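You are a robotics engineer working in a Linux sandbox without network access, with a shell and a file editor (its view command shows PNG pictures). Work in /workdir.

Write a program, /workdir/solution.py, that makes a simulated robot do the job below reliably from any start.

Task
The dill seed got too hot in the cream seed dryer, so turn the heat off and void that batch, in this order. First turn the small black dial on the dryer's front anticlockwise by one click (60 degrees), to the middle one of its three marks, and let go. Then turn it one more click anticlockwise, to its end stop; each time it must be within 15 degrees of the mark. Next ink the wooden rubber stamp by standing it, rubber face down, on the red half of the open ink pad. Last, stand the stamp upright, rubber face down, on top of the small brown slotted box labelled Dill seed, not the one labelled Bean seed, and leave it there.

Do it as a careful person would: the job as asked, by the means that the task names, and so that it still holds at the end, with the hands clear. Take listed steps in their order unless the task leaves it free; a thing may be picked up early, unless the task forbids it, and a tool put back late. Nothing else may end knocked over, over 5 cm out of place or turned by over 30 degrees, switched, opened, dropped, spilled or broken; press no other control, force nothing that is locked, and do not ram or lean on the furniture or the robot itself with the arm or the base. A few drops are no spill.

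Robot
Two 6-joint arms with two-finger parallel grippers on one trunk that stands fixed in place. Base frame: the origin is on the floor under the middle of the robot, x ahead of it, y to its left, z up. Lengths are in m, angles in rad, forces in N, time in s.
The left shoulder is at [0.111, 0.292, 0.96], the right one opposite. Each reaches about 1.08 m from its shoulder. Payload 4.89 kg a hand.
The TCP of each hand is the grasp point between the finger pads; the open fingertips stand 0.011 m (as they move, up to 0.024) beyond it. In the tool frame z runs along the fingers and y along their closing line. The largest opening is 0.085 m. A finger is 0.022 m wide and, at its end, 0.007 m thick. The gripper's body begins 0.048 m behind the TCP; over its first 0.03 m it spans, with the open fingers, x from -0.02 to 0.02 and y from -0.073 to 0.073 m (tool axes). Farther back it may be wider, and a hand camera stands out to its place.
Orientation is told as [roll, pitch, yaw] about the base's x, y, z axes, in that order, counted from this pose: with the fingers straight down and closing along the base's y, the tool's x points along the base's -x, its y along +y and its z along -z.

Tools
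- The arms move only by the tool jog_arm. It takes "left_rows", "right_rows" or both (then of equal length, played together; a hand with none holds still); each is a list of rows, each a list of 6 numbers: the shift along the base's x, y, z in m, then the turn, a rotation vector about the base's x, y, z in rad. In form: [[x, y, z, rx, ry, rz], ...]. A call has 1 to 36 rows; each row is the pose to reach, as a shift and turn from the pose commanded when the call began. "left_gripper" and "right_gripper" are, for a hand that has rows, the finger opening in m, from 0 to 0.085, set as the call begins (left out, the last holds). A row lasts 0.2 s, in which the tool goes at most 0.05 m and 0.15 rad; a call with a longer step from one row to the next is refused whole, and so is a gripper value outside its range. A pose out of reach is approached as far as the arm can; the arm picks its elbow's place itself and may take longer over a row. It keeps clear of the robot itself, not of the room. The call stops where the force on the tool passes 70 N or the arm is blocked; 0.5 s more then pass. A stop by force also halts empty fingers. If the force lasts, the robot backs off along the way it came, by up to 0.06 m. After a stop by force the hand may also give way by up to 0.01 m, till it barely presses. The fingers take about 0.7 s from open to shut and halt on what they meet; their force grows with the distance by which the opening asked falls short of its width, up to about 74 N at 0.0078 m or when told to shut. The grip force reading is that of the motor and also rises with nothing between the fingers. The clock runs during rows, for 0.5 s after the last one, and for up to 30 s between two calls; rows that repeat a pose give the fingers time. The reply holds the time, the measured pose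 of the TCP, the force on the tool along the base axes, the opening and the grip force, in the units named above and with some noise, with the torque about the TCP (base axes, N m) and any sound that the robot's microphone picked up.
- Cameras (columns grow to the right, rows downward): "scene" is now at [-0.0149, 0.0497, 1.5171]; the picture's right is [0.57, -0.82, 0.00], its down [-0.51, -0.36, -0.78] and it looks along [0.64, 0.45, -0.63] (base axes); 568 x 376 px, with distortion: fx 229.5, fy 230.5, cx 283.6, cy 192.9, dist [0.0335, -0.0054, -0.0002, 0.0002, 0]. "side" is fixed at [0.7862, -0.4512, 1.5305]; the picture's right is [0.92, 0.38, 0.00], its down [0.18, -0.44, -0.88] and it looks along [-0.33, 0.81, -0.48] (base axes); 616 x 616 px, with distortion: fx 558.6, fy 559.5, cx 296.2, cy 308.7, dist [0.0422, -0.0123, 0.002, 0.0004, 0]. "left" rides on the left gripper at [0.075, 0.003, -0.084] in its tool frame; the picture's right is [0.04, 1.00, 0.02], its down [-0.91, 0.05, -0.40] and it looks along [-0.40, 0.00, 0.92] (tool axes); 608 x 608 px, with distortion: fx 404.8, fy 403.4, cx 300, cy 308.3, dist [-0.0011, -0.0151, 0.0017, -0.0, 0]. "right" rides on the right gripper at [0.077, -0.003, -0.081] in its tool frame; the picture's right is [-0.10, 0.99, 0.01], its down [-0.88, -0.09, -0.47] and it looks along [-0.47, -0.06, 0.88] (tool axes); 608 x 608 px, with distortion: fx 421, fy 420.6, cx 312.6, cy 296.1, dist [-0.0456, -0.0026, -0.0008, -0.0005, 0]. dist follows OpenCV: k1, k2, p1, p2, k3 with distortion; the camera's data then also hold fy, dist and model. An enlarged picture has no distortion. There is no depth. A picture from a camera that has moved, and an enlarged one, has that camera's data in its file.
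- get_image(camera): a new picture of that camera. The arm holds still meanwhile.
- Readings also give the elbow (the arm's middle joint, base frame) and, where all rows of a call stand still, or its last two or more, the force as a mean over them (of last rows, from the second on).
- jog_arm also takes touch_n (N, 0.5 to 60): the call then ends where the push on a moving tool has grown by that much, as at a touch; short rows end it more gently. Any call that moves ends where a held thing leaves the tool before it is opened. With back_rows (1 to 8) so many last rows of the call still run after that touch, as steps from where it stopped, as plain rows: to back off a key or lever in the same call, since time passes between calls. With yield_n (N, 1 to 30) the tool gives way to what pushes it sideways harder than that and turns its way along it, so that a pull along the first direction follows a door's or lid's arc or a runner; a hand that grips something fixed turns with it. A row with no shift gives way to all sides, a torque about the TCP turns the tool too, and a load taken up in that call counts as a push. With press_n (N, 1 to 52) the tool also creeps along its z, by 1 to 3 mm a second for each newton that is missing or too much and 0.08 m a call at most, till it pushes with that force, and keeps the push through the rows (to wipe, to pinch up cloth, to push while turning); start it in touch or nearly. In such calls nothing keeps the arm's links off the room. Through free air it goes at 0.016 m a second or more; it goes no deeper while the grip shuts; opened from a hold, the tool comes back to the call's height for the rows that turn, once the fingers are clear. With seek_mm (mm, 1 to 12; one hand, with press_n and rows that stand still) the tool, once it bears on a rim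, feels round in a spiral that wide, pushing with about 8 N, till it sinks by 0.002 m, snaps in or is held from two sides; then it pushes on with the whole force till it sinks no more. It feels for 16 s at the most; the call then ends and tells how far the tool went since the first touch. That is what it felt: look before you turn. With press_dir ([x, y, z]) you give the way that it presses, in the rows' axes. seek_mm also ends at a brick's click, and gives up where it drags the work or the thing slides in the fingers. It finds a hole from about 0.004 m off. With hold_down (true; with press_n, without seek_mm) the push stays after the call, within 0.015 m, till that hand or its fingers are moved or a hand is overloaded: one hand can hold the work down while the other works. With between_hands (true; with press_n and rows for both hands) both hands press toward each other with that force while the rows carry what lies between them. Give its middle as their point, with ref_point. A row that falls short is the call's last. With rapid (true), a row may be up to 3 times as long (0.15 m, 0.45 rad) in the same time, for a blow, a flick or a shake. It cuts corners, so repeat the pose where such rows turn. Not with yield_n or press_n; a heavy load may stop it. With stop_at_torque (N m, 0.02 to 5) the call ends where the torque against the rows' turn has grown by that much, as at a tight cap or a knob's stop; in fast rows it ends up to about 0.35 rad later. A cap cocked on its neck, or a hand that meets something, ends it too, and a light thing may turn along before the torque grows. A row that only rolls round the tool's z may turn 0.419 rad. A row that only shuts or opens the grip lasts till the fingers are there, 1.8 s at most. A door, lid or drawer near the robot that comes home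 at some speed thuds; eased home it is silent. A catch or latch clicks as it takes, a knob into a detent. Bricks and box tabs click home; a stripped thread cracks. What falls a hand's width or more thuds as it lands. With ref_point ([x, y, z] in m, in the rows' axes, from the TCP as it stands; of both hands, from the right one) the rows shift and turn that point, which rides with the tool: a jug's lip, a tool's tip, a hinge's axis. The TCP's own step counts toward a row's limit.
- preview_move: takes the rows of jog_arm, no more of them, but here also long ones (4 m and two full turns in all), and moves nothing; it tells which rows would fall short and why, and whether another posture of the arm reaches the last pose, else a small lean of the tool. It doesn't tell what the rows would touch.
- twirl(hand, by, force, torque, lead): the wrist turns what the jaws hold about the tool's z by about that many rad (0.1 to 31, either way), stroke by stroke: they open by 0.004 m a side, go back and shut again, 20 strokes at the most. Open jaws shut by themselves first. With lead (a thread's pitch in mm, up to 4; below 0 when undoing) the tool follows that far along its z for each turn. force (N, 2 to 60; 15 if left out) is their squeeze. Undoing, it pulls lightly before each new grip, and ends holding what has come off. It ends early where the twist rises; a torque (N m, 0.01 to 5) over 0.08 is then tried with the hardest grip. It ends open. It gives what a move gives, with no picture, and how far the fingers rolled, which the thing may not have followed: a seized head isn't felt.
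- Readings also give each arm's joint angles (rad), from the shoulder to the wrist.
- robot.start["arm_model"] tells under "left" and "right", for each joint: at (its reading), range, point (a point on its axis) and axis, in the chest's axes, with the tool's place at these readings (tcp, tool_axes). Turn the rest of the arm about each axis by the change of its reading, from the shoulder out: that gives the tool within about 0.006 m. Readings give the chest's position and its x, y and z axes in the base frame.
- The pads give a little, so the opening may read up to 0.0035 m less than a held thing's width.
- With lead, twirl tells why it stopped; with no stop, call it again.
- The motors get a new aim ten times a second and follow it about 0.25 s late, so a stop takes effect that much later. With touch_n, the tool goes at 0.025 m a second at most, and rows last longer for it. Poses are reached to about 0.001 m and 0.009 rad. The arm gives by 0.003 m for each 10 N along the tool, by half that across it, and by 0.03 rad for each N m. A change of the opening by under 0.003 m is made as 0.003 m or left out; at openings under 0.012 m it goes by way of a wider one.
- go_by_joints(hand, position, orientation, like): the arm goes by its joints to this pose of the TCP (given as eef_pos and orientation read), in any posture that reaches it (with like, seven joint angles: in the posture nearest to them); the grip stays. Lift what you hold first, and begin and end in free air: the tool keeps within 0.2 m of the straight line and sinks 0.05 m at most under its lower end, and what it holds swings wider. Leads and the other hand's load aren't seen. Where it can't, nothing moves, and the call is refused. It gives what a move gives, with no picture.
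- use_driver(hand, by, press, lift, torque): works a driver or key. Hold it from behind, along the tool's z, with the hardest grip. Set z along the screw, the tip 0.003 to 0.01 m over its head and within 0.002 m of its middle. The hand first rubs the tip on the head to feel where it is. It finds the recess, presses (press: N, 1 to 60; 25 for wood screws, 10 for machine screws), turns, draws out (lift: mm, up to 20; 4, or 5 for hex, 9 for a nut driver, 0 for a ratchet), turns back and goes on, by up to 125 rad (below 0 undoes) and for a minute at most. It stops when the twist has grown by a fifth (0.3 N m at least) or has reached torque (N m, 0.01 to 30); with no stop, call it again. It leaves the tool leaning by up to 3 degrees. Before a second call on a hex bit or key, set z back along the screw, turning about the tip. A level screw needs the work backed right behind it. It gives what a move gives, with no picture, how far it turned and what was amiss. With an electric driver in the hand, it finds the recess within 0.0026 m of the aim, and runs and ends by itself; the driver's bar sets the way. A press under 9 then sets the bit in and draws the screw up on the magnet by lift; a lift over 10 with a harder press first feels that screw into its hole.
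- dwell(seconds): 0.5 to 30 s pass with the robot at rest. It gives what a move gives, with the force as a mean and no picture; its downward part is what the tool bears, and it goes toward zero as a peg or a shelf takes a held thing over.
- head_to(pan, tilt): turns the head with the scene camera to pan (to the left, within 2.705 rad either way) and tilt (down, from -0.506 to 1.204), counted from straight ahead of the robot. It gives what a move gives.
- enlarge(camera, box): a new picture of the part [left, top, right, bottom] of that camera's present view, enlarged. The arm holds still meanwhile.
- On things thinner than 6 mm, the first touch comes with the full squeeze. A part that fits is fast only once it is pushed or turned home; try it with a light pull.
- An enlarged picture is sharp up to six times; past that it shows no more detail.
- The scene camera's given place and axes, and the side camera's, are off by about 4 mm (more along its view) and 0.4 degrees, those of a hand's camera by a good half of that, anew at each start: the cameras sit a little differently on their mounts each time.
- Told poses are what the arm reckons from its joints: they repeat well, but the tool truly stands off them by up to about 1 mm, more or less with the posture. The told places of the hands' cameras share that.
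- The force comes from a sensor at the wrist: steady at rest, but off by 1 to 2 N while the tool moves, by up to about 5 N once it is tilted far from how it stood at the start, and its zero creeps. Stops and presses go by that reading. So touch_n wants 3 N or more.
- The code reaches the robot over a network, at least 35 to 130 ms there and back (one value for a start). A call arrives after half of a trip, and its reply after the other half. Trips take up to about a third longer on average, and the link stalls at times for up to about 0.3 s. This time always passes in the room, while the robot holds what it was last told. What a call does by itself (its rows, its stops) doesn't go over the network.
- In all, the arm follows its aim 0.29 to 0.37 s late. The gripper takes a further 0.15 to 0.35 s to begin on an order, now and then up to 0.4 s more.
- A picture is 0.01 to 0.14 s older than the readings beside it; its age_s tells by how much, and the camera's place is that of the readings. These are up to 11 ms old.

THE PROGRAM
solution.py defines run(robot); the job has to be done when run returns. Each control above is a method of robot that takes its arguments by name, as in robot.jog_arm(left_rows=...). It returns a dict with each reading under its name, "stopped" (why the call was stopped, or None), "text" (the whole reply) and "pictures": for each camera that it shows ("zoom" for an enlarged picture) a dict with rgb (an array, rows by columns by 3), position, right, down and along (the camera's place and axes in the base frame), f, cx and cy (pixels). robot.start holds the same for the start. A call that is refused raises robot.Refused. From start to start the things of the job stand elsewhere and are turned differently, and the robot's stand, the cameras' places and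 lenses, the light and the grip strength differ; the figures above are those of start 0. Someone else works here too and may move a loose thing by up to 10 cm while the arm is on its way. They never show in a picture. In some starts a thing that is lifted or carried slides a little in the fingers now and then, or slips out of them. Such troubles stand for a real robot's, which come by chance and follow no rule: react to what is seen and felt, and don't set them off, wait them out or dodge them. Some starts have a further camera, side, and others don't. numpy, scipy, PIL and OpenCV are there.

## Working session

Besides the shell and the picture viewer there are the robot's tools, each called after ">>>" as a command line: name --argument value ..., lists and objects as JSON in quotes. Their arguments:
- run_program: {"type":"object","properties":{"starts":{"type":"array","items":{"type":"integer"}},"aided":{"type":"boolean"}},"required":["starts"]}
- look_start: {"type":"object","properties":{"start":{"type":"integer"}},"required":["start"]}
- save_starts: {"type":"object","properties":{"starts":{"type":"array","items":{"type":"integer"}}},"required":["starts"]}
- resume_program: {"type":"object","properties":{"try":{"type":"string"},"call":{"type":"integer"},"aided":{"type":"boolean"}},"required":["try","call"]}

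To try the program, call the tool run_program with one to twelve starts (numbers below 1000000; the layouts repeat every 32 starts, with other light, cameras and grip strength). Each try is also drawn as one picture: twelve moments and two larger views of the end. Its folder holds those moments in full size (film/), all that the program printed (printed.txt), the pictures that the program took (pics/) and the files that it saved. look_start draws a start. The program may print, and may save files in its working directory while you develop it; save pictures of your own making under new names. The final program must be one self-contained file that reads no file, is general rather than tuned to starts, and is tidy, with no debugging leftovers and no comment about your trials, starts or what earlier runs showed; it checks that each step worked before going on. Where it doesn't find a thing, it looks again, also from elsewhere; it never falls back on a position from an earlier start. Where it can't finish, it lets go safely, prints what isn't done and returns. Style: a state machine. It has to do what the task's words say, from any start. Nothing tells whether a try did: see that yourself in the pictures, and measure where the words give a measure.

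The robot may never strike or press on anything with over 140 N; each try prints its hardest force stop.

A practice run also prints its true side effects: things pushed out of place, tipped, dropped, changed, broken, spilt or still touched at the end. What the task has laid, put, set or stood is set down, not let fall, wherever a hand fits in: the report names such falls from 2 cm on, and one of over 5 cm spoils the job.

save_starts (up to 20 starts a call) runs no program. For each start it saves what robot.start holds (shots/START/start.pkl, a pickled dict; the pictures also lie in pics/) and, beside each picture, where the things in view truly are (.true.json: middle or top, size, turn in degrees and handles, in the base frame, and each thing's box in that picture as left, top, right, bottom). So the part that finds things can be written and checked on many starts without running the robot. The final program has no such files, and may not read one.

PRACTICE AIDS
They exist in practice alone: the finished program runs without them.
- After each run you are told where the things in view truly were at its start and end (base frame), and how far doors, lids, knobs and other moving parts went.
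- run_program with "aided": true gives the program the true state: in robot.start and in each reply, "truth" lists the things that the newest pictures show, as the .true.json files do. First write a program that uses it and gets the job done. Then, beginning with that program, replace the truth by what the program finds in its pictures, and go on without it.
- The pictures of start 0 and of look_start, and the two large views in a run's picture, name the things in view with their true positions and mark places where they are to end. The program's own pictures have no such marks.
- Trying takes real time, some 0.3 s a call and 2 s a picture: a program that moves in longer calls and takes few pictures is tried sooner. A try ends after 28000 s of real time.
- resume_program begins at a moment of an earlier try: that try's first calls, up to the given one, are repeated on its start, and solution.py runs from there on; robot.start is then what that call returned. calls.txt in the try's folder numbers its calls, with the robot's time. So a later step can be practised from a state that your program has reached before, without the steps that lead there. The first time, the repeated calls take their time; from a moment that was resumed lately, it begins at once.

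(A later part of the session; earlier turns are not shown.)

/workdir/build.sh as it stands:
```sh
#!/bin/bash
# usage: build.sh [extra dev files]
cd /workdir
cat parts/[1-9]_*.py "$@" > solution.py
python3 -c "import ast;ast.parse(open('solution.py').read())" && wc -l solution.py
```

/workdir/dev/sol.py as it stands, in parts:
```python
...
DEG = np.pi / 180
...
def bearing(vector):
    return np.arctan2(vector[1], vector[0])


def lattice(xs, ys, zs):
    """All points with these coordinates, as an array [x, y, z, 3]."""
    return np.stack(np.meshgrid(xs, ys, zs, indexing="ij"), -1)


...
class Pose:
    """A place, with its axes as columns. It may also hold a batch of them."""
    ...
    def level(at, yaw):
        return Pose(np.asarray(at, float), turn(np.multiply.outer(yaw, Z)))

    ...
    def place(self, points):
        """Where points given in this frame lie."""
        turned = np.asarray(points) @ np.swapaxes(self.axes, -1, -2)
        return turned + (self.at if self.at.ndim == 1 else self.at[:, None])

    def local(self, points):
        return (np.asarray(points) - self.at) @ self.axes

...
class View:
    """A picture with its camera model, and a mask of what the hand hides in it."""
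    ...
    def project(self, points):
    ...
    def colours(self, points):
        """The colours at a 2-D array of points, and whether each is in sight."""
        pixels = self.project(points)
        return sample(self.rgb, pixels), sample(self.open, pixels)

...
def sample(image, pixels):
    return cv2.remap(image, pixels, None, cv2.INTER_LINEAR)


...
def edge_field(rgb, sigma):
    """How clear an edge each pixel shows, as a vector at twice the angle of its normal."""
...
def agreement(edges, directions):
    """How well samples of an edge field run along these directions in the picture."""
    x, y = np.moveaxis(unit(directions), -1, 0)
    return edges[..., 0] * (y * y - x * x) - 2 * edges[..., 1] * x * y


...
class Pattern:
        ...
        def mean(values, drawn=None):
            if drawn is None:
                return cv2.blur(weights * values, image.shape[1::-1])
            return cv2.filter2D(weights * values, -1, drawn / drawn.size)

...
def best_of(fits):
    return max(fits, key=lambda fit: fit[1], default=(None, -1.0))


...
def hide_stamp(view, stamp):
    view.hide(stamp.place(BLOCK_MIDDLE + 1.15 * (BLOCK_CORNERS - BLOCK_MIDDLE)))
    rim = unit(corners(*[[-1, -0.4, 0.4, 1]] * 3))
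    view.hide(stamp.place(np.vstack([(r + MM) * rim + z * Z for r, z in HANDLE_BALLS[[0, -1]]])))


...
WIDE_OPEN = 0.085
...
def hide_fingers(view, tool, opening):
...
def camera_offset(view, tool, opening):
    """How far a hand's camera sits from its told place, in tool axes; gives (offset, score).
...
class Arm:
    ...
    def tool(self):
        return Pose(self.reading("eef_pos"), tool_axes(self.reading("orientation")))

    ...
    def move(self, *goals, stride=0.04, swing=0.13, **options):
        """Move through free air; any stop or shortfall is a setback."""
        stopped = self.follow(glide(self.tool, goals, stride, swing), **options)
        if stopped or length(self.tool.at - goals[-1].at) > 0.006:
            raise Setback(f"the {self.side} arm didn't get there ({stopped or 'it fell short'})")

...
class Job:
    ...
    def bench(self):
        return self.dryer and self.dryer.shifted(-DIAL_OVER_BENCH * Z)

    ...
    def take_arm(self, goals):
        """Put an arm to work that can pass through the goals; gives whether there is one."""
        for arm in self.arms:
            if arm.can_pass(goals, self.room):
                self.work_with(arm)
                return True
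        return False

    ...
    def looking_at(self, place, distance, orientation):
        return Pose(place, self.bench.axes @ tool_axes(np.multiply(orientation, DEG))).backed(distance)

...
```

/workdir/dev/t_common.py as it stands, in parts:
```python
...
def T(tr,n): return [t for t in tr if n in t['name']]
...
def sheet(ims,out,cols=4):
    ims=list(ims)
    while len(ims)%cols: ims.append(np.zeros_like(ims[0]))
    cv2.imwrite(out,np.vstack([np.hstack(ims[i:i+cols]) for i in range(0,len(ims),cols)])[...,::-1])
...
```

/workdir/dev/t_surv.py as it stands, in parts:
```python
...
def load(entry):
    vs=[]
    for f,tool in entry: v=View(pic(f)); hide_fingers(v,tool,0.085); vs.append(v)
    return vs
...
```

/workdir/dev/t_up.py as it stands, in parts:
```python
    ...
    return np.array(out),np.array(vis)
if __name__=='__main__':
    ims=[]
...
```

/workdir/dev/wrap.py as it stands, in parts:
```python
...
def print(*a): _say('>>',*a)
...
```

View /workdir/pics/up.png

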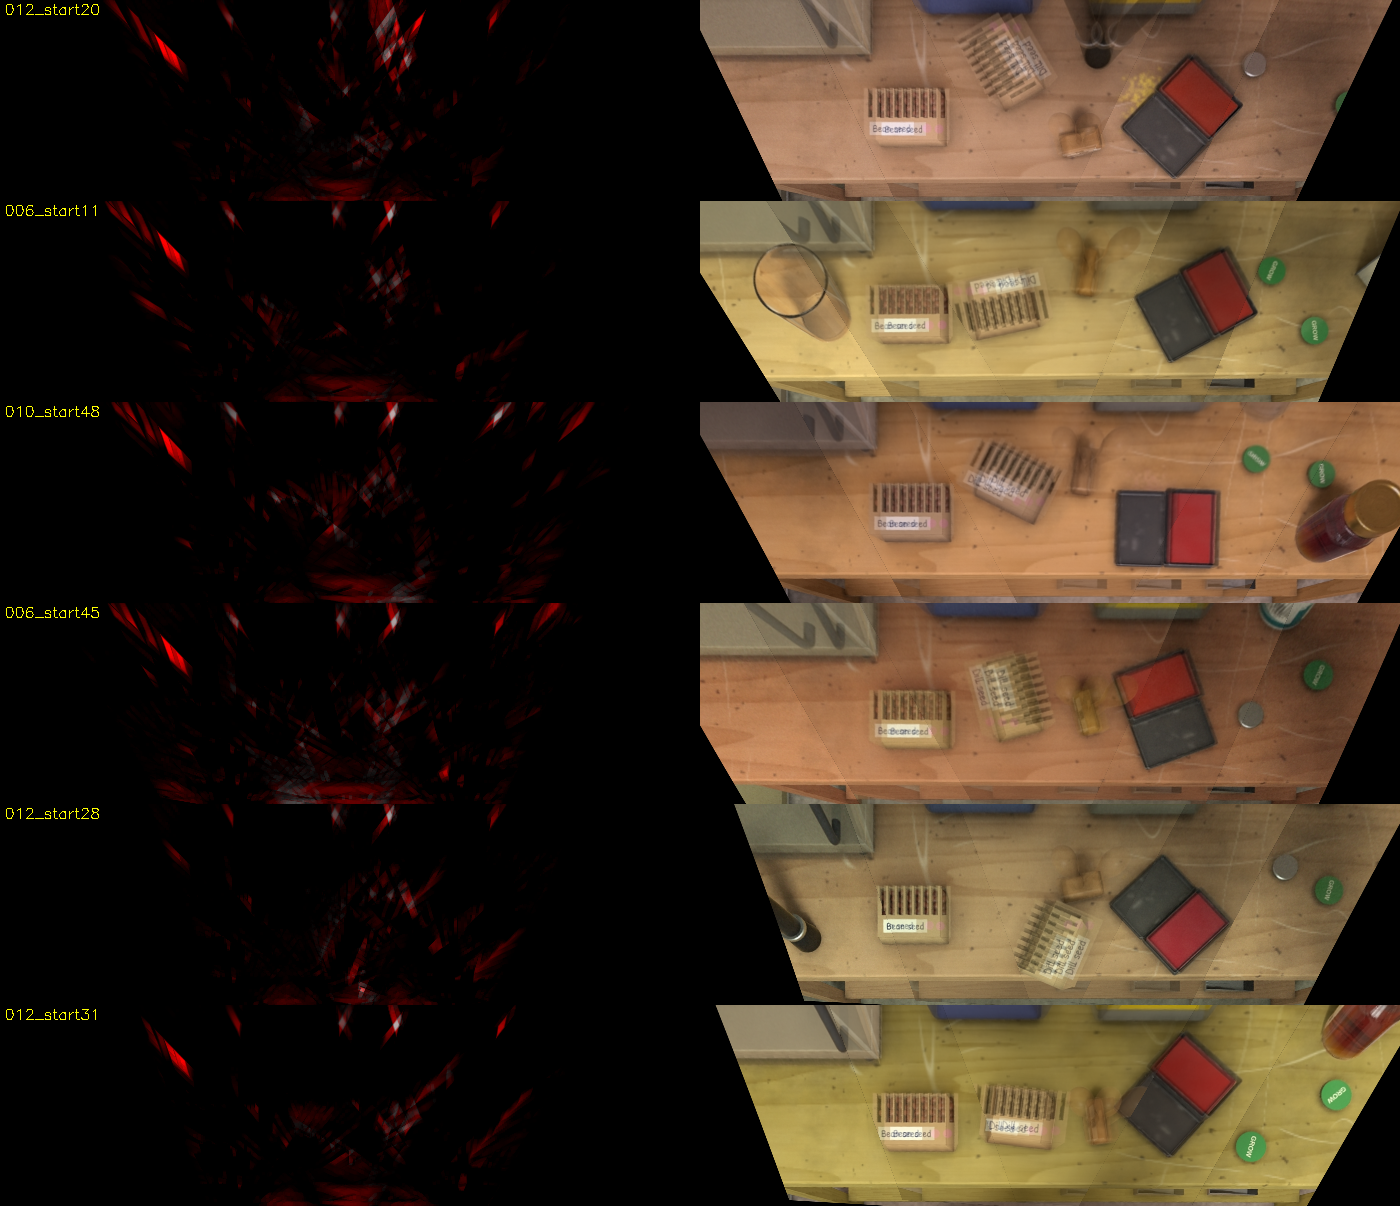

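```bash
cd /workdir && cat > dev/sweep.py <<'EOF'


# ---- development: a dense sweep of pictures along the bench
import pickle as _pk
def run(robot):
    j=Job(robot); d=[t for t in robot.start['truth'] if 'dial' in t['name']][0]
    j.dryer=Pose.level(d['pivot'],bearing(d['axis'])); out=[]; tr={}
    for y in np.arange(-0.01,-1.04,-0.085):
        pose=j.looking_at(j.bench.place([-0.07,y,0]),0.29,(0,-14,0))
        if j.take_arm([pose]):
            a=j.arm; a.move(pose,opening=WIDE_OPEN); r=robot.get_image(camera=a.side); p=dict(r['pictures'][a.side])
            for t in r.get('truth') or []: tr[t['name'],tuple(np.round(t['centre'],1))]=t
            if a.camera_fit[1]<0.7: a.camera_fit=best_of([a.camera_fit,camera_offset(View(p),a.tool,a.opening)])
            p['position']=np.array(p['position'])+a.tool.axes@a.camera_fit[0]
            out.append((y,p,a.tool.at,a.tool.axes))
    _pk.dump((j.bench.at,j.bench.axes,out,list(tr.values())),open('sweep.pkl','wb')); print(len(out),'views')
EOF
./build.sh dev/sweep.py
```

```text
1421 solution.py
```

>>> run_program --starts '[65,43,81,60,52,84,109,80,57,54]' --aided true

```text
start 65: the program crashed; ended at 7 s after 3 calls; force stops 0; side effects: none; picture: runs/014_start65/film.png
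truly, at the start (base frame, m): seed dryer heat dial middle [0.702, 0.489, 1.119], turned to 60.0 degrees (shut -60.0, open 60.0); rubber stamp middle [0.724, 0.007, 0.906], turned -166.0 degrees; ink pad top [0.685, -0.184, 0.881], turned -74.0 degrees; seed drying box middle [0.649, 0.275, 0.882], turned 30.0 degrees
truly, at the end (base frame, m): seed dryer heat dial middle [0.702, 0.489, 1.119], turned to 60.0 degrees (shut -60.0, open 60.0); rubber stamp middle [0.724, 0.007, 0.906], turned -166.0 degrees; ink pad top [0.685, -0.184, 0.881], turned -74.0 degrees; seed drying box middle [0.649, 0.275, 0.882], turned 30.0 degrees; seed dryer start key middle [0.732, 0.286, 1.119], slid to -0.0 (shut 0.0, open 0.003); seed dryer door middle [0.729, 0.384, 0.979], turned to 0.0 degrees (shut 0.0, open 100.0); tumbler middle [0.638, 0.492, 0.913], turned 132.0 degrees; seed dryer middle [0.864, 0.403, 1.009], turned -83.0 degrees; seed drying box middle [0.664, 0.157, 0.882], turned -83.0 degrees
truly, parts that move: seed dryer heat dial turns from -60 (shut) to 60 (open) degrees: 60 at the start, 60 to 60 on the way, 60 at the end; seed dryer start key slides from 0 (shut) to 3 (open) mm: -0 at the start, -0 to -0 on the way, -0 at the end; seed dryer door turns from 0 (shut) to 100 (open) degrees: 0 at the start, 0 to 0 on the way, 0 at the end
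Traceback (most recent call last):
  File "solution.py", line 1417, in run
    for t in r.get('truth') or []: tr[t['name'],tuple(np.round(t['centre'],1))]=t
                                                               ~^^^^^^^^^^
KeyError: 'centre'

start 43: the program crashed; ended at 6 s after 3 calls; force stops 0; side effects: none; picture: runs/014_start43/film.png
truly, at the start (base frame, m): seed dryer heat dial middle [0.731, 0.425, 1.121], turned to 60.0 degrees (shut -60.0, open 60.0); rubber stamp middle [0.736, -0.155, 0.908], turned -8.0 degrees; ink pad top [0.71, -0.347, 0.883], turned 30.0 degrees; seed drying box middle [0.681, -0.032, 0.884], turned 103.0 degrees
truly, at the end (base frame, m): seed dryer heat dial middle [0.731, 0.425, 1.121], turned to 60.0 degrees (shut -60.0, open 60.0); rubber stamp middle [0.736, -0.155, 0.908], turned -8.0 degrees; ink pad top [0.71, -0.347, 0.883], turned 30.0 degrees; seed drying box middle [0.681, -0.032, 0.884], turned 103.0 degrees; seed dryer start key middle [0.743, 0.22, 1.121], slid to -0.0 (shut 0.0, open 0.003); seed dryer door middle [0.749, 0.318, 0.982], turned to 0.0 degrees (shut 0.0, open 100.0); tumbler middle [0.663, 0.229, 0.915], turned 113.0 degrees; seed dryer middle [0.885, 0.325, 1.011], turned -88.0 degrees; seed drying box middle [0.664, 0.098, 0.884], turned -88.0 degrees
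truly, parts that move: seed dryer heat dial turns from -60 (shut) to 60 (open) degrees: 60 at the start, 60 to 60 on the way, 60 at the end; seed dryer start key slides from 0 (shut) to 3 (open) mm: -0 at the start, -0 to -0 on the way, -0 at the end; seed dryer door turns from 0 (shut) to 100 (open) degrees: 0 at the start, 0 to 0 on the way, 0 at the end
Traceback (most recent call last):
  File "solution.py", line 1417, in run
    for t in r.get('truth') or []: tr[t['name'],tuple(np.round(t['centre'],1))]=t
                                                               ~^^^^^^^^^^
KeyError: 'centre'

start 81: the program crashed; ended at 7 s after 3 calls; force stops 0; side effects: none; picture: runs/014_start81/film.png
truly, at the start (base frame, m): seed dryer heat dial middle [0.388, 0.773, 1.105], turned to 60.0 degrees (shut -60.0, open 60.0); rubber stamp middle [0.662, 0.263, 0.892], turned 115.0 degrees; ink pad top [0.8, 0.178, 0.867], turned -60.0 degrees; seed drying box middle [0.608, 0.392, 0.868], turned -137.0 degrees
truly, at the end (base frame, m): seed dryer heat dial middle [0.388, 0.773, 1.105], turned to 60.0 degrees (shut -60.0, open 60.0); rubber stamp middle [0.662, 0.263, 0.892], turned 115.0 degrees; ink pad top [0.8, 0.178, 0.867], turned -60.0 degrees; seed drying box middle [0.608, 0.392, 0.868], turned -137.0 degrees; seed dryer start key middle [0.523, 0.618, 1.105], slid to -0.0 (shut 0.0, open 0.003); flashlight middle [0.433, 0.635, 0.958], turned 39.0 degrees; seed dryer door middle [0.468, 0.7, 0.966], turned to 0.0 degrees (shut 0.0, open 100.0); seed dryer middle [0.571, 0.788, 0.996], turned -51.0 degrees; seed drying box middle [0.535, 0.473, 0.868], turned -51.0 degrees
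truly, parts that move: seed dryer heat dial turns from -60 (shut) to 60 (open) degrees: 60 at the start, 60 to 60 on the way, 60 at the end; seed dryer start key slides from 0 (shut) to 3 (open) mm: -0 at the start, -0 to -0 on the way, -0 at the end; seed dryer door turns from 0 (shut) to 100 (open) degrees: 0 at the start, 0 to 0 on the way, 0 at the end
Traceback (most recent call last):
  File "solution.py", line 1417, in run
    for t in r.get('truth') or []: tr[t['name'],tuple(np.round(t['centre'],1))]=t
                                                               ~^^^^^^^^^^
KeyError: 'centre'

start 60: the program crashed; ended at 6 s after 3 calls; force stops 0; side effects: none; picture: runs/014_start60/film.png
truly, at the start (base frame, m): seed dryer heat dial middle [0.714, 0.43, 1.105], turned to 60.0 degrees (shut -60.0, open 60.0); rubber stamp middle [0.687, -0.145, 0.892], turned 103.0 degrees; ink pad top [0.622, -0.299, 0.867], turned -47.0 degrees; seed drying box middle [0.597, -0.104, 0.868], turned -23.0 degrees
truly, at the end (base frame, m): seed dryer heat dial middle [0.714, 0.43, 1.105], turned to 60.0 degrees (shut -60.0, open 60.0); rubber stamp middle [0.687, -0.145, 0.892], turned 103.0 degrees; ink pad top [0.622, -0.299, 0.867], turned -47.0 degrees; seed drying box middle [0.597, -0.104, 0.868], turned -23.0 degrees; seed dryer start key middle [0.721, 0.225, 1.105], slid to -0.0 (shut 0.0, open 0.003); seed dryer door middle [0.729, 0.323, 0.966], turned to 0.0 degrees (shut 0.0, open 100.0); flashlight middle [0.612, 0.266, 0.958], turned -85.0 degrees; seed dryer middle [0.865, 0.326, 0.996], turned -90.0 degrees; seed drying box middle [0.639, 0.105, 0.868], turned -90.0 degrees
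truly, parts that move: seed dryer heat dial turns from -60 (shut) to 60 (open) degrees: 60 at the start, 60 to 60 on the way, 60 at the end; seed dryer start key slides from 0 (shut) to 3 (open) mm: -0 at the start, -0 to -0 on the way, -0 at the end; seed dryer door turns from 0 (shut) to 100 (open) degrees: 0 at the start, 0 to 0 on the way, 0 at the end
Traceback (most recent call last):
  File "solution.py", line 1417, in run
    for t in r.get('truth') or []: tr[t['name'],tuple(np.round(t['centre'],1))]=t
                                                               ~^^^^^^^^^^
KeyError: 'centre'

start 52: the program crashed; ended at 7 s after 3 calls; force stops 0; side effects: none; picture: runs/014_start52/film.png
truly, at the start (base frame, m): seed dryer heat dial middle [0.654, 0.491, 1.119], turned to 60.0 degrees (shut -60.0, open 60.0); rubber stamp middle [0.613, -0.091, 0.906], turned -71.0 degrees; ink pad top [0.695, -0.257, 0.881], turned 53.0 degrees; seed drying box middle [0.709, 0.027, 0.882], turned 36.0 degrees; seed dryer start key middle [0.684, 0.289, 1.119], slid to -0.0 (shut 0.0, open 0.003)
truly, at the end (base frame, m): seed dryer heat dial middle [0.654, 0.491, 1.119], turned to 60.0 degrees (shut -60.0, open 60.0); rubber stamp middle [0.613, -0.091, 0.906], turned -71.0 degrees; ink pad top [0.695, -0.257, 0.881], turned 53.0 degrees; seed drying box middle [0.709, 0.027, 0.882], turned 36.0 degrees; seed dryer start key middle [0.684, 0.289, 1.119], slid to -0.0 (shut 0.0, open 0.003); seed dryer door middle [0.682, 0.386, 0.979], turned to 0.0 degrees (shut 0.0, open 100.0); seed dryer middle [0.816, 0.405, 1.009], turned -83.0 degrees; seed drying box middle [0.616, 0.16, 0.882], turned -83.0 degrees
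truly, parts that move: seed dryer heat dial turns from -60 (shut) to 60 (open) degrees: 60 at the start, 60 to 60 on the way, 60 at the end; seed dryer start key slides from 0 (shut) to 3 (open) mm: -0 at the start, -0 to -0 on the way, -0 at the end; seed dryer door turns from 0 (shut) to 100 (open) degrees: 0 at the start, 0 to 0 on the way, 0 at the end
Traceback (most recent call last):
  File "solution.py", line 1417, in run
    for t in r.get('truth') or []: tr[t['name'],tuple(np.round(t['centre'],1))]=t
                                                               ~^^^^^^^^^^
KeyError: 'centre'

start 84: the program crashed; ended at 7 s after 3 calls; force stops 0; side effects: none; picture: runs/014_start84/film.png
truly, at the start (base frame, m): seed dryer heat dial middle [0.654, 0.491, 1.119], turned to 60.0 degrees (shut -60.0, open 60.0); rubber stamp middle [0.613, -0.091, 0.906], turned -71.0 degrees; ink pad top [0.695, -0.257, 0.881], turned 53.0 degrees; seed drying box middle [0.709, 0.027, 0.882], turned 36.0 degrees
truly, at the end (base frame, m): seed dryer heat dial middle [0.654, 0.491, 1.119], turned to 60.0 degrees (shut -60.0, open 60.0); rubber stamp middle [0.613, -0.091, 0.906], turned -71.0 degrees; ink pad top [0.695, -0.257, 0.881], turned 53.0 degrees; seed drying box middle [0.709, 0.027, 0.882], turned 36.0 degrees; seed dryer start key middle [0.684, 0.289, 1.119], slid to -0.0 (shut 0.0, open 0.003); seed dryer door middle [0.682, 0.386, 0.979], turned to 0.0 degrees (shut 0.0, open 100.0); seed dryer middle [0.816, 0.405, 1.009], turned -83.0 degrees; seed drying box middle [0.616, 0.16, 0.882], turned -83.0 degrees
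truly, parts that move: seed dryer heat dial turns from -60 (shut) to 60 (open) degrees: 60 at the start, 60 to 60 on the way, 60 at the end; seed dryer start key slides from 0 (shut) to 3 (open) mm: -0 at the start, -0 to -0 on the way, -0 at the end; seed dryer door turns from 0 (shut) to 100 (open) degrees: 0 at the start, 0 to 0 on the way, 0 at the end
Traceback (most recent call last):
  File "solution.py", line 1417, in run
    for t in r.get('truth') or []: tr[t['name'],tuple(np.round(t['centre'],1))]=t
                                                               ~^^^^^^^^^^
KeyError: 'centre'

start 109: the program crashed; ended at 6 s after 3 calls; force stops 0; side effects: none; picture: runs/014_start109/film.png
truly, at the start (base frame, m): seed dryer heat dial middle [0.763, 0.398, 1.116], turned to 60.0 degrees (shut -60.0, open 60.0); rubber stamp middle [0.701, -0.176, 0.903], turned -165.0 degrees; ink pad top [0.738, -0.28, 0.878], turned 110.0 degrees; seed drying box middle [0.716, -0.067, 0.879], turned -165.0 degrees
truly, at the end (base frame, m): seed dryer heat dial middle [0.763, 0.398, 1.116], turned to 60.0 degrees (shut -60.0, open 60.0); rubber stamp middle [0.701, -0.176, 0.903], turned -165.0 degrees; ink pad top [0.738, -0.28, 0.878], turned 110.0 degrees; seed drying box middle [0.716, -0.067, 0.879], turned -165.0 degrees; seed dryer start key middle [0.768, 0.193, 1.116], slid to -0.0 (shut 0.0, open 0.003); seed dryer door middle [0.777, 0.291, 0.977], turned to 0.0 degrees (shut 0.0, open 100.0); seed dryer middle [0.913, 0.293, 1.007], turned -90.0 degrees; seed drying box middle [0.685, 0.074, 0.879], turned -90.0 degrees
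truly, parts that move: seed dryer heat dial turns from -60 (shut) to 60 (open) degrees: 60 at the start, 60 to 60 on the way, 60 at the end; seed dryer start key slides from 0 (shut) to 3 (open) mm: -0 at the start, -0 to -0 on the way, -0 at the end; seed dryer door turns from 0 (shut) to 100 (open) degrees: 0 at the start, 0 to 0 on the way, 0 at the end
Traceback (most recent call last):
  File "solution.py", line 1417, in run
    for t in r.get('truth') or []: tr[t['name'],tuple(np.round(t['centre'],1))]=t
                                                               ~^^^^^^^^^^
KeyError: 'centre'

start 80: the program crashed; ended at 7 s after 3 calls; force stops 0; side effects: none; picture: runs/014_start80/film.png
truly, at the start (base frame, m): seed dryer heat dial middle [0.252, 0.777, 1.108], turned to 60.0 degrees (shut -60.0, open 60.0); rubber stamp middle [0.631, 0.35, 0.895], turned 35.0 degrees; ink pad top [0.677, 0.177, 0.87], turned 41.0 degrees; seed drying box middle [0.546, 0.41, 0.871], turned -73.0 degrees; seed dryer start key middle [0.395, 0.63, 1.108], slid to -0.0 (shut 0.0, open 0.003); seed dryer door middle [0.336, 0.708, 0.968], turned to 0.0 degrees (shut 0.0, open 100.0); seed drying box middle [0.416, 0.486, 0.871], turned -47.0 degrees
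truly, at the end (base frame, m): seed dryer heat dial middle [0.252, 0.777, 1.108], turned to 60.0 degrees (shut -60.0, open 60.0); rubber stamp middle [0.631, 0.35, 0.895], turned 35.0 degrees; ink pad top [0.677, 0.177, 0.87], turned 41.0 degrees; seed drying box middle [0.546, 0.41, 0.871], turned -73.0 degrees; seed dryer start key middle [0.395, 0.63, 1.108], slid to -0.0 (shut 0.0, open 0.003); seed dryer door middle [0.336, 0.708, 0.968], turned to 0.0 degrees (shut 0.0, open 100.0); seed dryer middle [0.434, 0.802, 0.998], turned -47.0 degrees; seed drying box middle [0.416, 0.486, 0.871], turned -47.0 degrees
truly, parts that move: seed dryer heat dial turns from -60 (shut) to 60 (open) degrees: 60 at the start, 60 to 60 on the way, 60 at the end; seed dryer start key slides from 0 (shut) to 3 (open) mm: -0 at the start, -0 to -0 on the way, -0 at the end; seed dryer door turns from 0 (shut) to 100 (open) degrees: 0 at the start, 0 to 0 on the way, 0 at the end
Traceback (most recent call last):
  File "solution.py", line 1417, in run
    for t in r.get('truth') or []: tr[t['name'],tuple(np.round(t['centre'],1))]=t
                                                               ~^^^^^^^^^^
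KeyError: 'centre'

start 57: the program crashed; ended at 6 s after 3 calls; force stops 0; side effects: none; picture: runs/014_start57/film.png
truly, at the start (base frame, m): seed dryer heat dial middle [0.746, 0.377, 1.113], turned to 60.0 degrees (shut -60.0, open 60.0); rubber stamp middle [0.773, -0.195, 0.9], turned -27.0 degrees; ink pad top [0.683, -0.353, 0.875], turned -108.0 degrees; seed drying box middle [0.763, -0.102, 0.876], turned -178.0 degrees; seed dryer start key middle [0.764, 0.173, 1.113], slid to -0.0 (shut 0.0, open 0.003)
truly, at the end (base frame, m): seed dryer heat dial middle [0.746, 0.377, 1.113], turned to 60.0 degrees (shut -60.0, open 60.0); rubber stamp middle [0.773, -0.195, 0.9], turned -27.0 degrees; ink pad top [0.683, -0.353, 0.875], turned -108.0 degrees; seed drying box middle [0.763, -0.102, 0.876], turned -178.0 degrees; seed dryer start key middle [0.764, 0.173, 1.113], slid to -0.0 (shut 0.0, open 0.003); seed dryer door middle [0.767, 0.27, 0.974], turned to 0.0 degrees (shut 0.0, open 100.0); seed dryer middle [0.903, 0.281, 1.004], turned -87.0 degrees; seed drying box middle [0.688, 0.048, 0.876], turned -87.0 degrees
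truly, parts that move: seed dryer heat dial turns from -60 (shut) to 60 (open) degrees: 60 at the start, 60 to 60 on the way, 60 at the end; seed dryer start key slides from 0 (shut) to 3 (open) mm: -0 at the start, -0 to -0 on the way, -0 at the end; seed dryer door turns from 0 (shut) to 100 (open) degrees: 0 at the start, 0 to 0 on the way, 0 at the end
Traceback (most recent call last):
  File "solution.py", line 1417, in run
    for t in r.get('truth') or []: tr[t['name'],tuple(np.round(t['centre'],1))]=t
                                                               ~^^^^^^^^^^
KeyError: 'centre'

start 54: the program crashed; ended at 6 s after 3 calls; force stops 0; side effects: none; picture: runs/014_start54/film.png
truly, at the start (base frame, m): seed dryer heat dial middle [0.712, 0.479, 1.105], turned to 60.0 degrees (shut -60.0, open 60.0); rubber stamp middle [0.753, -0.083, 0.892], turned 12.0 degrees; ink pad top [0.761, -0.284, 0.867], turned -4.0 degrees; seed drying box middle [0.735, 0.031, 0.868], turned -47.0 degrees
truly, at the end (base frame, m): seed dryer heat dial middle [0.712, 0.479, 1.105], turned to 60.0 degrees (shut -60.0, open 60.0); rubber stamp middle [0.753, -0.083, 0.892], turned 12.0 degrees; ink pad top [0.761, -0.284, 0.867], turned -4.0 degrees; seed drying box middle [0.735, 0.031, 0.868], turned -47.0 degrees; seed dryer start key middle [0.736, 0.275, 1.105], slid to -0.0 (shut 0.0, open 0.003); seed dryer door middle [0.736, 0.373, 0.966], turned to 0.0 degrees (shut 0.0, open 100.0); seed dryer middle [0.871, 0.388, 0.996], turned -85.0 degrees; seed drying box middle [0.665, 0.148, 0.868], turned -85.0 degrees
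truly, parts that move: seed dryer heat dial turns from -60 (shut) to 60 (open) degrees: 60 at the start, 60 to 60 on the way, 60 at the end; seed dryer start key slides from 0 (shut) to 3 (open) mm: -0 at the start, -0 to -0 on the way, -0 at the end; seed dryer door turns from 0 (shut) to 100 (open) degrees: 0 at the start, 0 to 0 on the way, 0 at the end
Traceback (most recent call last):
  File "solution.py", line 1417, in run
    for t in r.get('truth') or []: tr[t['name'],tuple(np.round(t['centre'],1))]=t
                                                               ~^^^^^^^^^^
KeyError: 'centre'
```

```bash
cd /workdir && sed -i "s/tr\[t\['name'\],tuple(np.round(t\['centre'\],1))\]=t/tr[t['name'],str(t.get('centre'))]=t/" dev/sweep.py && grep -n "tr\[" dev/sweep.py && ./build.sh dev/sweep.py
```

```text
12:            for t in r.get('truth') or []: tr[t['name'],str(t.get('centre'))]=t
1421 solution.py
```

>>> run_program --starts '[43]' --aided true

```text
start 43: the program ran to its end; ended at 38 s after 29 calls; force stops 0; side effects: none; picture: runs/015_start43/film.png
truly, at the start (base frame, m): seed dryer heat dial middle [0.731, 0.425, 1.121], turned to 60.0 degrees (shut -60.0, open 60.0); rubber stamp middle [0.736, -0.155, 0.908], turned -8.0 degrees; ink pad top [0.71, -0.347, 0.883], turned 30.0 degrees; seed drying box middle [0.681, -0.032, 0.884], turned 103.0 degrees
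truly, at the end (base frame, m): seed dryer heat dial middle [0.731, 0.425, 1.121], turned to 60.0 degrees (shut -60.0, open 60.0); rubber stamp middle [0.736, -0.155, 0.908], turned -8.0 degrees; ink pad top [0.71, -0.347, 0.883], turned 30.0 degrees; seed drying box middle [0.681, -0.032, 0.884], turned 103.0 degrees; book middle [0.772, -0.61, 0.961], turned 39.0 degrees; badge blank middle [0.662, -0.492, 0.871], turned -173.0 degrees; badge blank middle [0.748, -0.428, 0.871], turned 158.0 degrees; sale flyer middle [0.801, -0.758, 0.869], its own corners [[0.658, -0.655, 0.869], [0.665, -0.87, 0.869], [0.944, -0.862, 0.869], [0.937, -0.646, 0.869]], 100% lying open; ink pad middle [0.692, -0.316, 0.877], turned 30.0 degrees; badge press arm middle [0.964, -0.457, 0.979], turned to -0.0 degrees (shut 0.0, open 32.0); badge press middle [0.97, -0.481, 0.911], turned -78.0 degrees
truly, parts that move: seed dryer heat dial turns from -60 (shut) to 60 (open) degrees: 60 at the start, 60 to 60 on the way, 60 at the end; seed dryer start key slides from 0 (shut) to 3 (open) mm: -0 at the start, -0 to -0 on the way, -0 at the end; seed dryer door turns from 0 (shut) to 100 (open) degrees: 0 at the start, 0 to 0 on the way, 0 at the end; disc polisher start key slides from 0 (shut) to 3 (open) mm: -0 at the start, -0 to -0 on the way, -0 at the end; disc polisher lid turns from 0 (shut) to 95 (open) degrees: -0 at the start, -0 to -0 on the way, -0 at the end; tape eraser erase key slides from 0 (shut) to 3 (open) mm: -0 at the start, -0 to -0 on the way, -0 at the end; badge press arm turns from 0 (shut) to 32 (open) degrees: -0 at the start, -0 to -0 on the way, -0 at the end
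13 views
```

>>> run_program --starts '[81,60,52,109,80,54]' --aided true

```text
start 81: the program ran to its end; ended at 24 s after 21 calls; force stops 0; side effects: none; picture: runs/016_start81/film.png
truly, at the start (base frame, m): seed dryer heat dial middle [0.388, 0.773, 1.105], turned to 60.0 degrees (shut -60.0, open 60.0); rubber stamp middle [0.662, 0.263, 0.892], turned 115.0 degrees; ink pad top [0.8, 0.178, 0.867], turned -60.0 degrees; seed drying box middle [0.608, 0.392, 0.868], turned -137.0 degrees
truly, at the end (base frame, m): seed dryer heat dial middle [0.388, 0.773, 1.105], turned to 60.0 degrees (shut -60.0, open 60.0); rubber stamp middle [0.662, 0.263, 0.892], turned 115.0 degrees; ink pad top [0.8, 0.178, 0.867], turned -60.0 degrees; seed drying box middle [0.608, 0.392, 0.868], turned -137.0 degrees; badge blank middle [0.838, 0.08, 0.855], turned 63.0 degrees; ink pad middle [0.832, 0.196, 0.861], turned -60.0 degrees; tape eraser erase key middle [0.922, 0.286, 0.916], slid to -0.0 (shut 0.0, open 0.003); badge blank middle [0.951, 0.069, 0.855], turned -96.0 degrees; book middle [1.056, 0.007, 0.955], turned -67.0 degrees; badge press arm middle [1.114, 0.207, 0.963], turned to -0.0 degrees (shut 0.0, open 32.0); tape eraser middle [0.95, 0.374, 0.883], turned -51.0 degrees; disc polisher start key middle [0.761, 0.465, 0.896], slid to -0.0 (shut 0.0, open 0.003)
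truly, parts that move: seed dryer heat dial turns from -60 (shut) to 60 (open) degrees: 60 at the start, 60 to 60 on the way, 60 at the end; seed dryer start key slides from 0 (shut) to 3 (open) mm: -0 at the start, -0 to -0 on the way, -0 at the end; seed dryer door turns from 0 (shut) to 100 (open) degrees: 0 at the start, 0 to 0 on the way, 0 at the end; disc polisher start key slides from 0 (shut) to 3 (open) mm: -0 at the start, -0 to -0 on the way, -0 at the end; disc polisher lid turns from 0 (shut) to 95 (open) degrees: -0 at the start, -0 to -0 on the way, -0 at the end; tape eraser erase key slides from 0 (shut) to 3 (open) mm: -0 at the start, -0 to -0 on the way, -0 at the end; badge press arm turns from 0 (shut) to 32 (open) degrees: -0 at the start, -0 to -0 on the way, -0 at the end
10 views

start 60: the program ran to its end; ended at 37 s after 29 calls; force stops 0; side effects: none; picture: runs/016_start60/film.png
truly, at the start (base frame, m): seed dryer heat dial middle [0.714, 0.43, 1.105], turned to 60.0 degrees (shut -60.0, open 60.0); rubber stamp middle [0.687, -0.145, 0.892], turned 103.0 degrees; ink pad top [0.622, -0.299, 0.867], turned -47.0 degrees; seed drying box middle [0.597, -0.104, 0.868], turned -23.0 degrees
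truly, at the end (base frame, m): seed dryer heat dial middle [0.714, 0.43, 1.105], turned to 60.0 degrees (shut -60.0, open 60.0); rubber stamp middle [0.687, -0.145, 0.892], turned 103.0 degrees; ink pad top [0.622, -0.299, 0.867], turned -47.0 degrees; seed drying box middle [0.597, -0.104, 0.868], turned -23.0 degrees; badge blank middle [0.688, -0.513, 0.856], turned 164.0 degrees; badge blank middle [0.723, -0.449, 0.856], turned 2.0 degrees; sale flyer middle [0.756, -0.754, 0.854], its own corners [[0.616, -0.648, 0.854], [0.617, -0.864, 0.854], [0.896, -0.861, 0.854], [0.895, -0.645, 0.854]], 100% lying open; badge press arm middle [0.926, -0.451, 0.963], turned to -0.0 degrees (shut 0.0, open 32.0); ink pad middle [0.649, -0.274, 0.861], turned -47.0 degrees; badge press middle [0.919, -0.475, 0.896], turned -107.0 degrees; tape eraser erase key middle [0.822, -0.284, 0.916], slid to -0.0 (shut 0.0, open 0.003)
truly, parts that move: seed dryer heat dial turns from -60 (shut) to 60 (open) degrees: 60 at the start, 60 to 60 on the way, 60 at the end; seed dryer start key slides from 0 (shut) to 3 (open) mm: -0 at the start, -0 to -0 on the way, -0 at the end; seed dryer door turns from 0 (shut) to 100 (open) degrees: 0 at the start, 0 to 0 on the way, 0 at the end; disc polisher start key slides from 0 (shut) to 3 (open) mm: -0 at the start, -0 to -0 on the way, -0 at the end; disc polisher lid turns from 0 (shut) to 95 (open) degrees: -0 at the start, -0 to -0 on the way, -0 at the end; tape eraser erase key slides from 0 (shut) to 3 (open) mm: -0 at the start, -0 to -0 on the way, -0 at the end; badge press arm turns from 0 (shut) to 32 (open) degrees: -0 at the start, -0 to -0 on the way, -0 at the end
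13 views

start 52: the program ran to its end; ended at 40 s after 29 calls; force stops 0; side effects: none; picture: runs/016_start52/film.png
truly, at the start (base frame, m): seed dryer heat dial middle [0.654, 0.491, 1.119], turned to 60.0 degrees (shut -60.0, open 60.0); rubber stamp middle [0.613, -0.091, 0.906], turned -71.0 degrees; ink pad top [0.695, -0.257, 0.881], turned 53.0 degrees; seed drying box middle [0.709, 0.027, 0.882], turned 36.0 degrees; seed dryer start key middle [0.684, 0.289, 1.119], slid to -0.0 (shut 0.0, open 0.003)
truly, at the end (base frame, m): seed dryer heat dial middle [0.654, 0.491, 1.119], turned to 60.0 degrees (shut -60.0, open 60.0); rubber stamp middle [0.613, -0.091, 0.906], turned -71.0 degrees; ink pad top [0.695, -0.257, 0.881], turned 53.0 degrees; seed drying box middle [0.709, 0.027, 0.882], turned 36.0 degrees; badge blank middle [0.714, -0.48, 0.869], turned -159.0 degrees; sale flyer middle [0.826, -0.681, 0.867], its own corners [[0.675, -0.591, 0.867], [0.7, -0.805, 0.867], [0.977, -0.772, 0.867], [0.952, -0.558, 0.867]], 100% lying open; badge blank middle [0.759, -0.335, 0.869], turned -178.0 degrees; ink pad middle [0.666, -0.236, 0.875], turned 53.0 degrees; badge press arm middle [0.983, -0.371, 0.976], turned to -0.0 degrees (shut 0.0, open 32.0); seed dryer start key middle [0.684, 0.289, 1.119], slid to -0.0 (shut 0.0, open 0.003); tape eraser erase key middle [0.841, -0.207, 0.929], slid to -0.0 (shut 0.0, open 0.003)
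truly, parts that move: seed dryer heat dial turns from -60 (shut) to 60 (open) degrees: 60 at the start, 60 to 60 on the way, 60 at the end; seed dryer start key slides from 0 (shut) to 3 (open) mm: -0 at the start, -0 to -0 on the way, -0 at the end; seed dryer door turns from 0 (shut) to 100 (open) degrees: 0 at the start, 0 to 0 on the way, 0 at the end; disc polisher start key slides from 0 (shut) to 3 (open) mm: -0 at the start, -0 to -0 on the way, -0 at the end; disc polisher lid turns from 0 (shut) to 95 (open) degrees: -0 at the start, -0 to -0 on the way, -0 at the end; tape eraser erase key slides from 0 (shut) to 3 (open) mm: -0 at the start, -0 to -0 on the way, -0 at the end; badge press arm turns from 0 (shut) to 32 (open) degrees: -0 at the start, -0 to -0 on the way, -0 at the end
13 views

start 109: the program ran to its end; ended at 39 s after 29 calls; force stops 0; side effects: none; picture: runs/016_start109/film.png
truly, at the start (base frame, m): seed dryer heat dial middle [0.763, 0.398, 1.116], turned to 60.0 degrees (shut -60.0, open 60.0); rubber stamp middle [0.701, -0.176, 0.903], turned -165.0 degrees; ink pad top [0.738, -0.28, 0.878], turned 110.0 degrees; seed drying box middle [0.716, -0.067, 0.879], turned -165.0 degrees
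truly, at the end (base frame, m): seed dryer heat dial middle [0.763, 0.398, 1.116], turned to 60.0 degrees (shut -60.0, open 60.0); rubber stamp middle [0.701, -0.176, 0.903], turned -165.0 degrees; ink pad top [0.738, -0.28, 0.878], turned 110.0 degrees; seed drying box middle [0.716, -0.067, 0.879], turned -165.0 degrees; badge blank middle [0.758, -0.52, 0.867], turned 155.0 degrees; lid middle [0.863, -0.469, 0.972], turned 110.0 degrees; badge blank middle [0.7, -0.421, 0.867], turned 43.0 degrees; sale flyer middle [0.791, -0.787, 0.864], its own corners [[0.652, -0.678, 0.864], [0.651, -0.894, 0.864], [0.93, -0.895, 0.864], [0.931, -0.68, 0.864]], 100% lying open; dairy tub middle [0.863, -0.469, 0.919], turned 110.0 degrees; tape eraser erase key middle [0.863, -0.317, 0.927], slid to -0.0 (shut 0.0, open 0.003)
truly, parts that move: seed dryer heat dial turns from -60 (shut) to 60 (open) degrees: 60 at the start, 60 to 60 on the way, 60 at the end; seed dryer start key slides from 0 (shut) to 3 (open) mm: -0 at the start, -0 to -0 on the way, -0 at the end; seed dryer door turns from 0 (shut) to 100 (open) degrees: 0 at the start, 0 to 0 on the way, 0 at the end; disc polisher start key slides from 0 (shut) to 3 (open) mm: -0 at the start, -0 to -0 on the way, -0 at the end; disc polisher lid turns from 0 (shut) to 95 (open) degrees: -0 at the start, -0 to -0 on the way, -0 at the end; tape eraser erase key slides from 0 (shut) to 3 (open) mm: -0 at the start, -0 to -0 on the way, -0 at the end
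13 views

start 80: the program ran to its end; ended at 39 s after 29 calls; force stops 0; side effects: none; picture: runs/016_start80/film.png
truly, at the start (base frame, m): seed dryer heat dial middle [0.252, 0.777, 1.108], turned to 60.0 degrees (shut -60.0, open 60.0); rubber stamp middle [0.631, 0.35, 0.895], turned 35.0 degrees; ink pad top [0.677, 0.177, 0.87], turned 41.0 degrees; seed drying box middle [0.546, 0.41, 0.871], turned -73.0 degrees; seed dryer start key middle [0.395, 0.63, 1.108], slid to -0.0 (shut 0.0, open 0.003); seed dryer door middle [0.336, 0.708, 0.968], turned to 0.0 degrees (shut 0.0, open 100.0); seed drying box middle [0.416, 0.486, 0.871], turned -47.0 degrees
truly, at the end (base frame, m): seed dryer heat dial middle [0.252, 0.777, 1.108], turned to 60.0 degrees (shut -60.0, open 60.0); rubber stamp middle [0.631, 0.35, 0.895], turned 35.0 degrees; ink pad top [0.677, 0.177, 0.87], turned 41.0 degrees; seed drying box middle [0.546, 0.41, 0.871], turned -73.0 degrees; seed dryer start key middle [0.395, 0.63, 1.108], slid to -0.0 (shut 0.0, open 0.003); lid middle [0.799, 0.027, 0.948], turned 58.0 degrees; honey jar middle [0.799, 0.027, 0.904], turned 58.0 degrees; badge blank middle [0.872, 0.09, 0.858], turned -132.0 degrees; sale flyer middle [1.081, -0.07, 0.856], its own corners [[0.905, -0.086, 0.856], [1.052, -0.244, 0.856], [1.257, -0.055, 0.856], [1.11, 0.104, 0.856]], 100% lying open; seed dryer door middle [0.336, 0.708, 0.968], turned to 0.0 degrees (shut 0.0, open 100.0); badge blank middle [0.822, 0.176, 0.858], turned -88.0 degrees; seed dryer middle [0.434, 0.802, 0.998], turned -47.0 degrees; tumbler middle [0.898, 0.229, 0.902], turned -35.0 degrees; ink pad middle [0.653, 0.204, 0.864], turned 41.0 degrees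; seed drying box middle [0.416, 0.486, 0.871], turned -47.0 degrees; tape eraser erase key middle [0.813, 0.322, 0.918], slid to -0.0 (shut 0.0, open 0.003)
truly, parts that move: seed dryer heat dial turns from -60 (shut) to 60 (open) degrees: 60 at the start, 60 to 60 on the way, 60 at the end; seed dryer start key slides from 0 (shut) to 3 (open) mm: -0 at the start, -0 to -0 on the way, -0 at the end; seed dryer door turns from 0 (shut) to 100 (open) degrees: 0 at the start, 0 to 0 on the way, 0 at the end; disc polisher start key slides from 0 (shut) to 3 (open) mm: -0 at the start, -0 to -0 on the way, -0 at the end; disc polisher lid turns from 0 (shut) to 95 (open) degrees: -0 at the start, -0 to -0 on the way, -0 at the end; tape eraser erase key slides from 0 (shut) to 3 (open) mm: -0 at the start, -0 to -0 on the way, -0 at the end; badge press arm turns from 0 (shut) to 32 (open) degrees: -0 at the start, -0 to -0 on the way, -0 at the end
13 views

start 54: the program ran to its end; ended at 38 s after 29 calls; force stops 0; side effects: none; picture: runs/016_start54/film.png
truly, at the start (base frame, m): seed dryer heat dial middle [0.712, 0.479, 1.105], turned to 60.0 degrees (shut -60.0, open 60.0); rubber stamp middle [0.753, -0.083, 0.892], turned 12.0 degrees; ink pad top [0.761, -0.284, 0.867], turned -4.0 degrees; seed drying box middle [0.735, 0.031, 0.868], turned -47.0 degrees
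truly, at the end (base frame, m): 
truly, parts that move: seed dryer heat dial turns from -60 (shut) to 60 (open) degrees: 60 at the start, 60 to 60 on the way, 60 at the end; seed dryer start key slides from 0 (shut) to 3 (open) mm: -0 at the start, -0 to -0 on the way, -0 at the end; seed dryer door turns from 0 (shut) to 100 (open) degrees: 0 at the start, 0 to 0 on the way, 0 at the end; disc polisher start key slides from 0 (shut) to 3 (open) mm: -0 at the start, -0 to -0 on the way, -0 at the end; disc polisher lid turns from 0 (shut) to 95 (open) degrees: -0 at the start, -0 to -0 on the way, -0 at the end; tape eraser erase key slides from 0 (shut) to 3 (open) mm: -0 at the start, -0 to -0 on the way, -0 at the end
13 views
```

```bash
cd /workdir && ./build.sh && cd dev && cat > t_sw.py <<'EOF'
from t_common import *
SW=sorted(glob.glob('/workdir/runs/*/sweep.pkl'))
def sweep(f):
    at,axes,out,tr=pickle.load(open(f,'rb')); vs={}
    for y,p,a,b in out: v=View(p); hide_fingers(v,Pose(a,b),0.085); vs[round(y,3)]=v
    return Pose(at,axes),vs,tr
def tall(tr): return [t for t in tr if t['name'] in('flashlight','tumbler','book','honey jar','dairy tub')]
def true_stamp(tr): p=T(tr,'stamp')[0]; return Pose.level(np.array(p['handles'][0])+0.0015*Z,p['yaw']*DEG)
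def scores(views,feet,heights,sigma=1.2,prior=0.7):
    tot=cnt=0
    for view in views:
        in_sight=cv2.erode(view.open,np.ones((5,5))); field=edge_field(view.rgb,sigma)*in_sight[...,None]
        pixels=[view.project(feet+h*Z) for h in heights]
        a=np.mean([np.clip(agreement(sample(field,p),pixels[1]-pixels[0]),0,0.6) for p in pixels],0)/0.6
        tot=tot+cv2.dilate(a,np.ones((3,3))); cnt=cnt+np.mean([sample(in_sight,p) for p in pixels],0)
    return tot/(cnt+prior)
if __name__=='__main__':
    ims=[]
    for f in SW:
        bench,vs,tr=sweep(f); name=f.split('/')[-2]
        for v in vs.values(): hide_stamp(v,true_stamp(tr))
        print(name,[(t['name'],np.round(bench.local(t['centre'])[:2]*1000).astype(int).tolist(),t['size']) for t in tall(tr)])
        feet=bench.place(lattice(np.arange(-0.18,0.14,0.002),np.arange(-1.12,-0.05,0.002),0)[:,:,0])
        a=scores(vs.values(),feet,np.arange(0.015,0.09,0.005)); b=scores(vs.values(),feet,np.arange(0.06,0.18,0.008))
        col=[v.colours(feet) for v in vs.values()]; c=sum(a*b[...,None] for a,b in col)/(sum(b for a,b in col)[...,None]+1e-3)
        cm=lambda s:cv2.applyColorMap((np.clip(s/0.8,0,1)*255).astype(np.uint8),cv2.COLORMAP_JET)[...,::-1]/255
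        im=np.ascontiguousarray((np.hstack([c,cm(a),cm(b)])*255).astype(np.uint8)[::-1,::-1]); cv2.putText(im,name,(4,14),0,0.5,(255,255,0),1); ims.append(im)
    sheet(ims,'/workdir/pics/up.png',1)
EOF
OMP_NUM_THREADS=1 python3 t_sw.py
```

```text
1405 solution.py
015_start43 [('tumbler', [-82, -194], [0.08, 0.078, 0.092]), ('book', [2, -1036], [0.038, 0.12, 0.184])]
016_start109 [('dairy tub', [92, -867], [0.09, 0.09, 0.109])]
016_start52 [('flashlight', [14, -599], [0.042, 0.042, 0.21])]
016_start54 []
016_start60 [('flashlight', [-112, -163], [0.042, 0.042, 0.21])]
016_start80 [('honey jar', [-119, -922], [0.07, 0.07, 0.096]), ('tumbler', [91, -842], [0.08, 0.078, 0.092])]
016_start81 [('flashlight', [-62, -136], [0.042, 0.042, 0.21]), ('book', [23, -1016], [0.036, 0.132, 0.204])]
```

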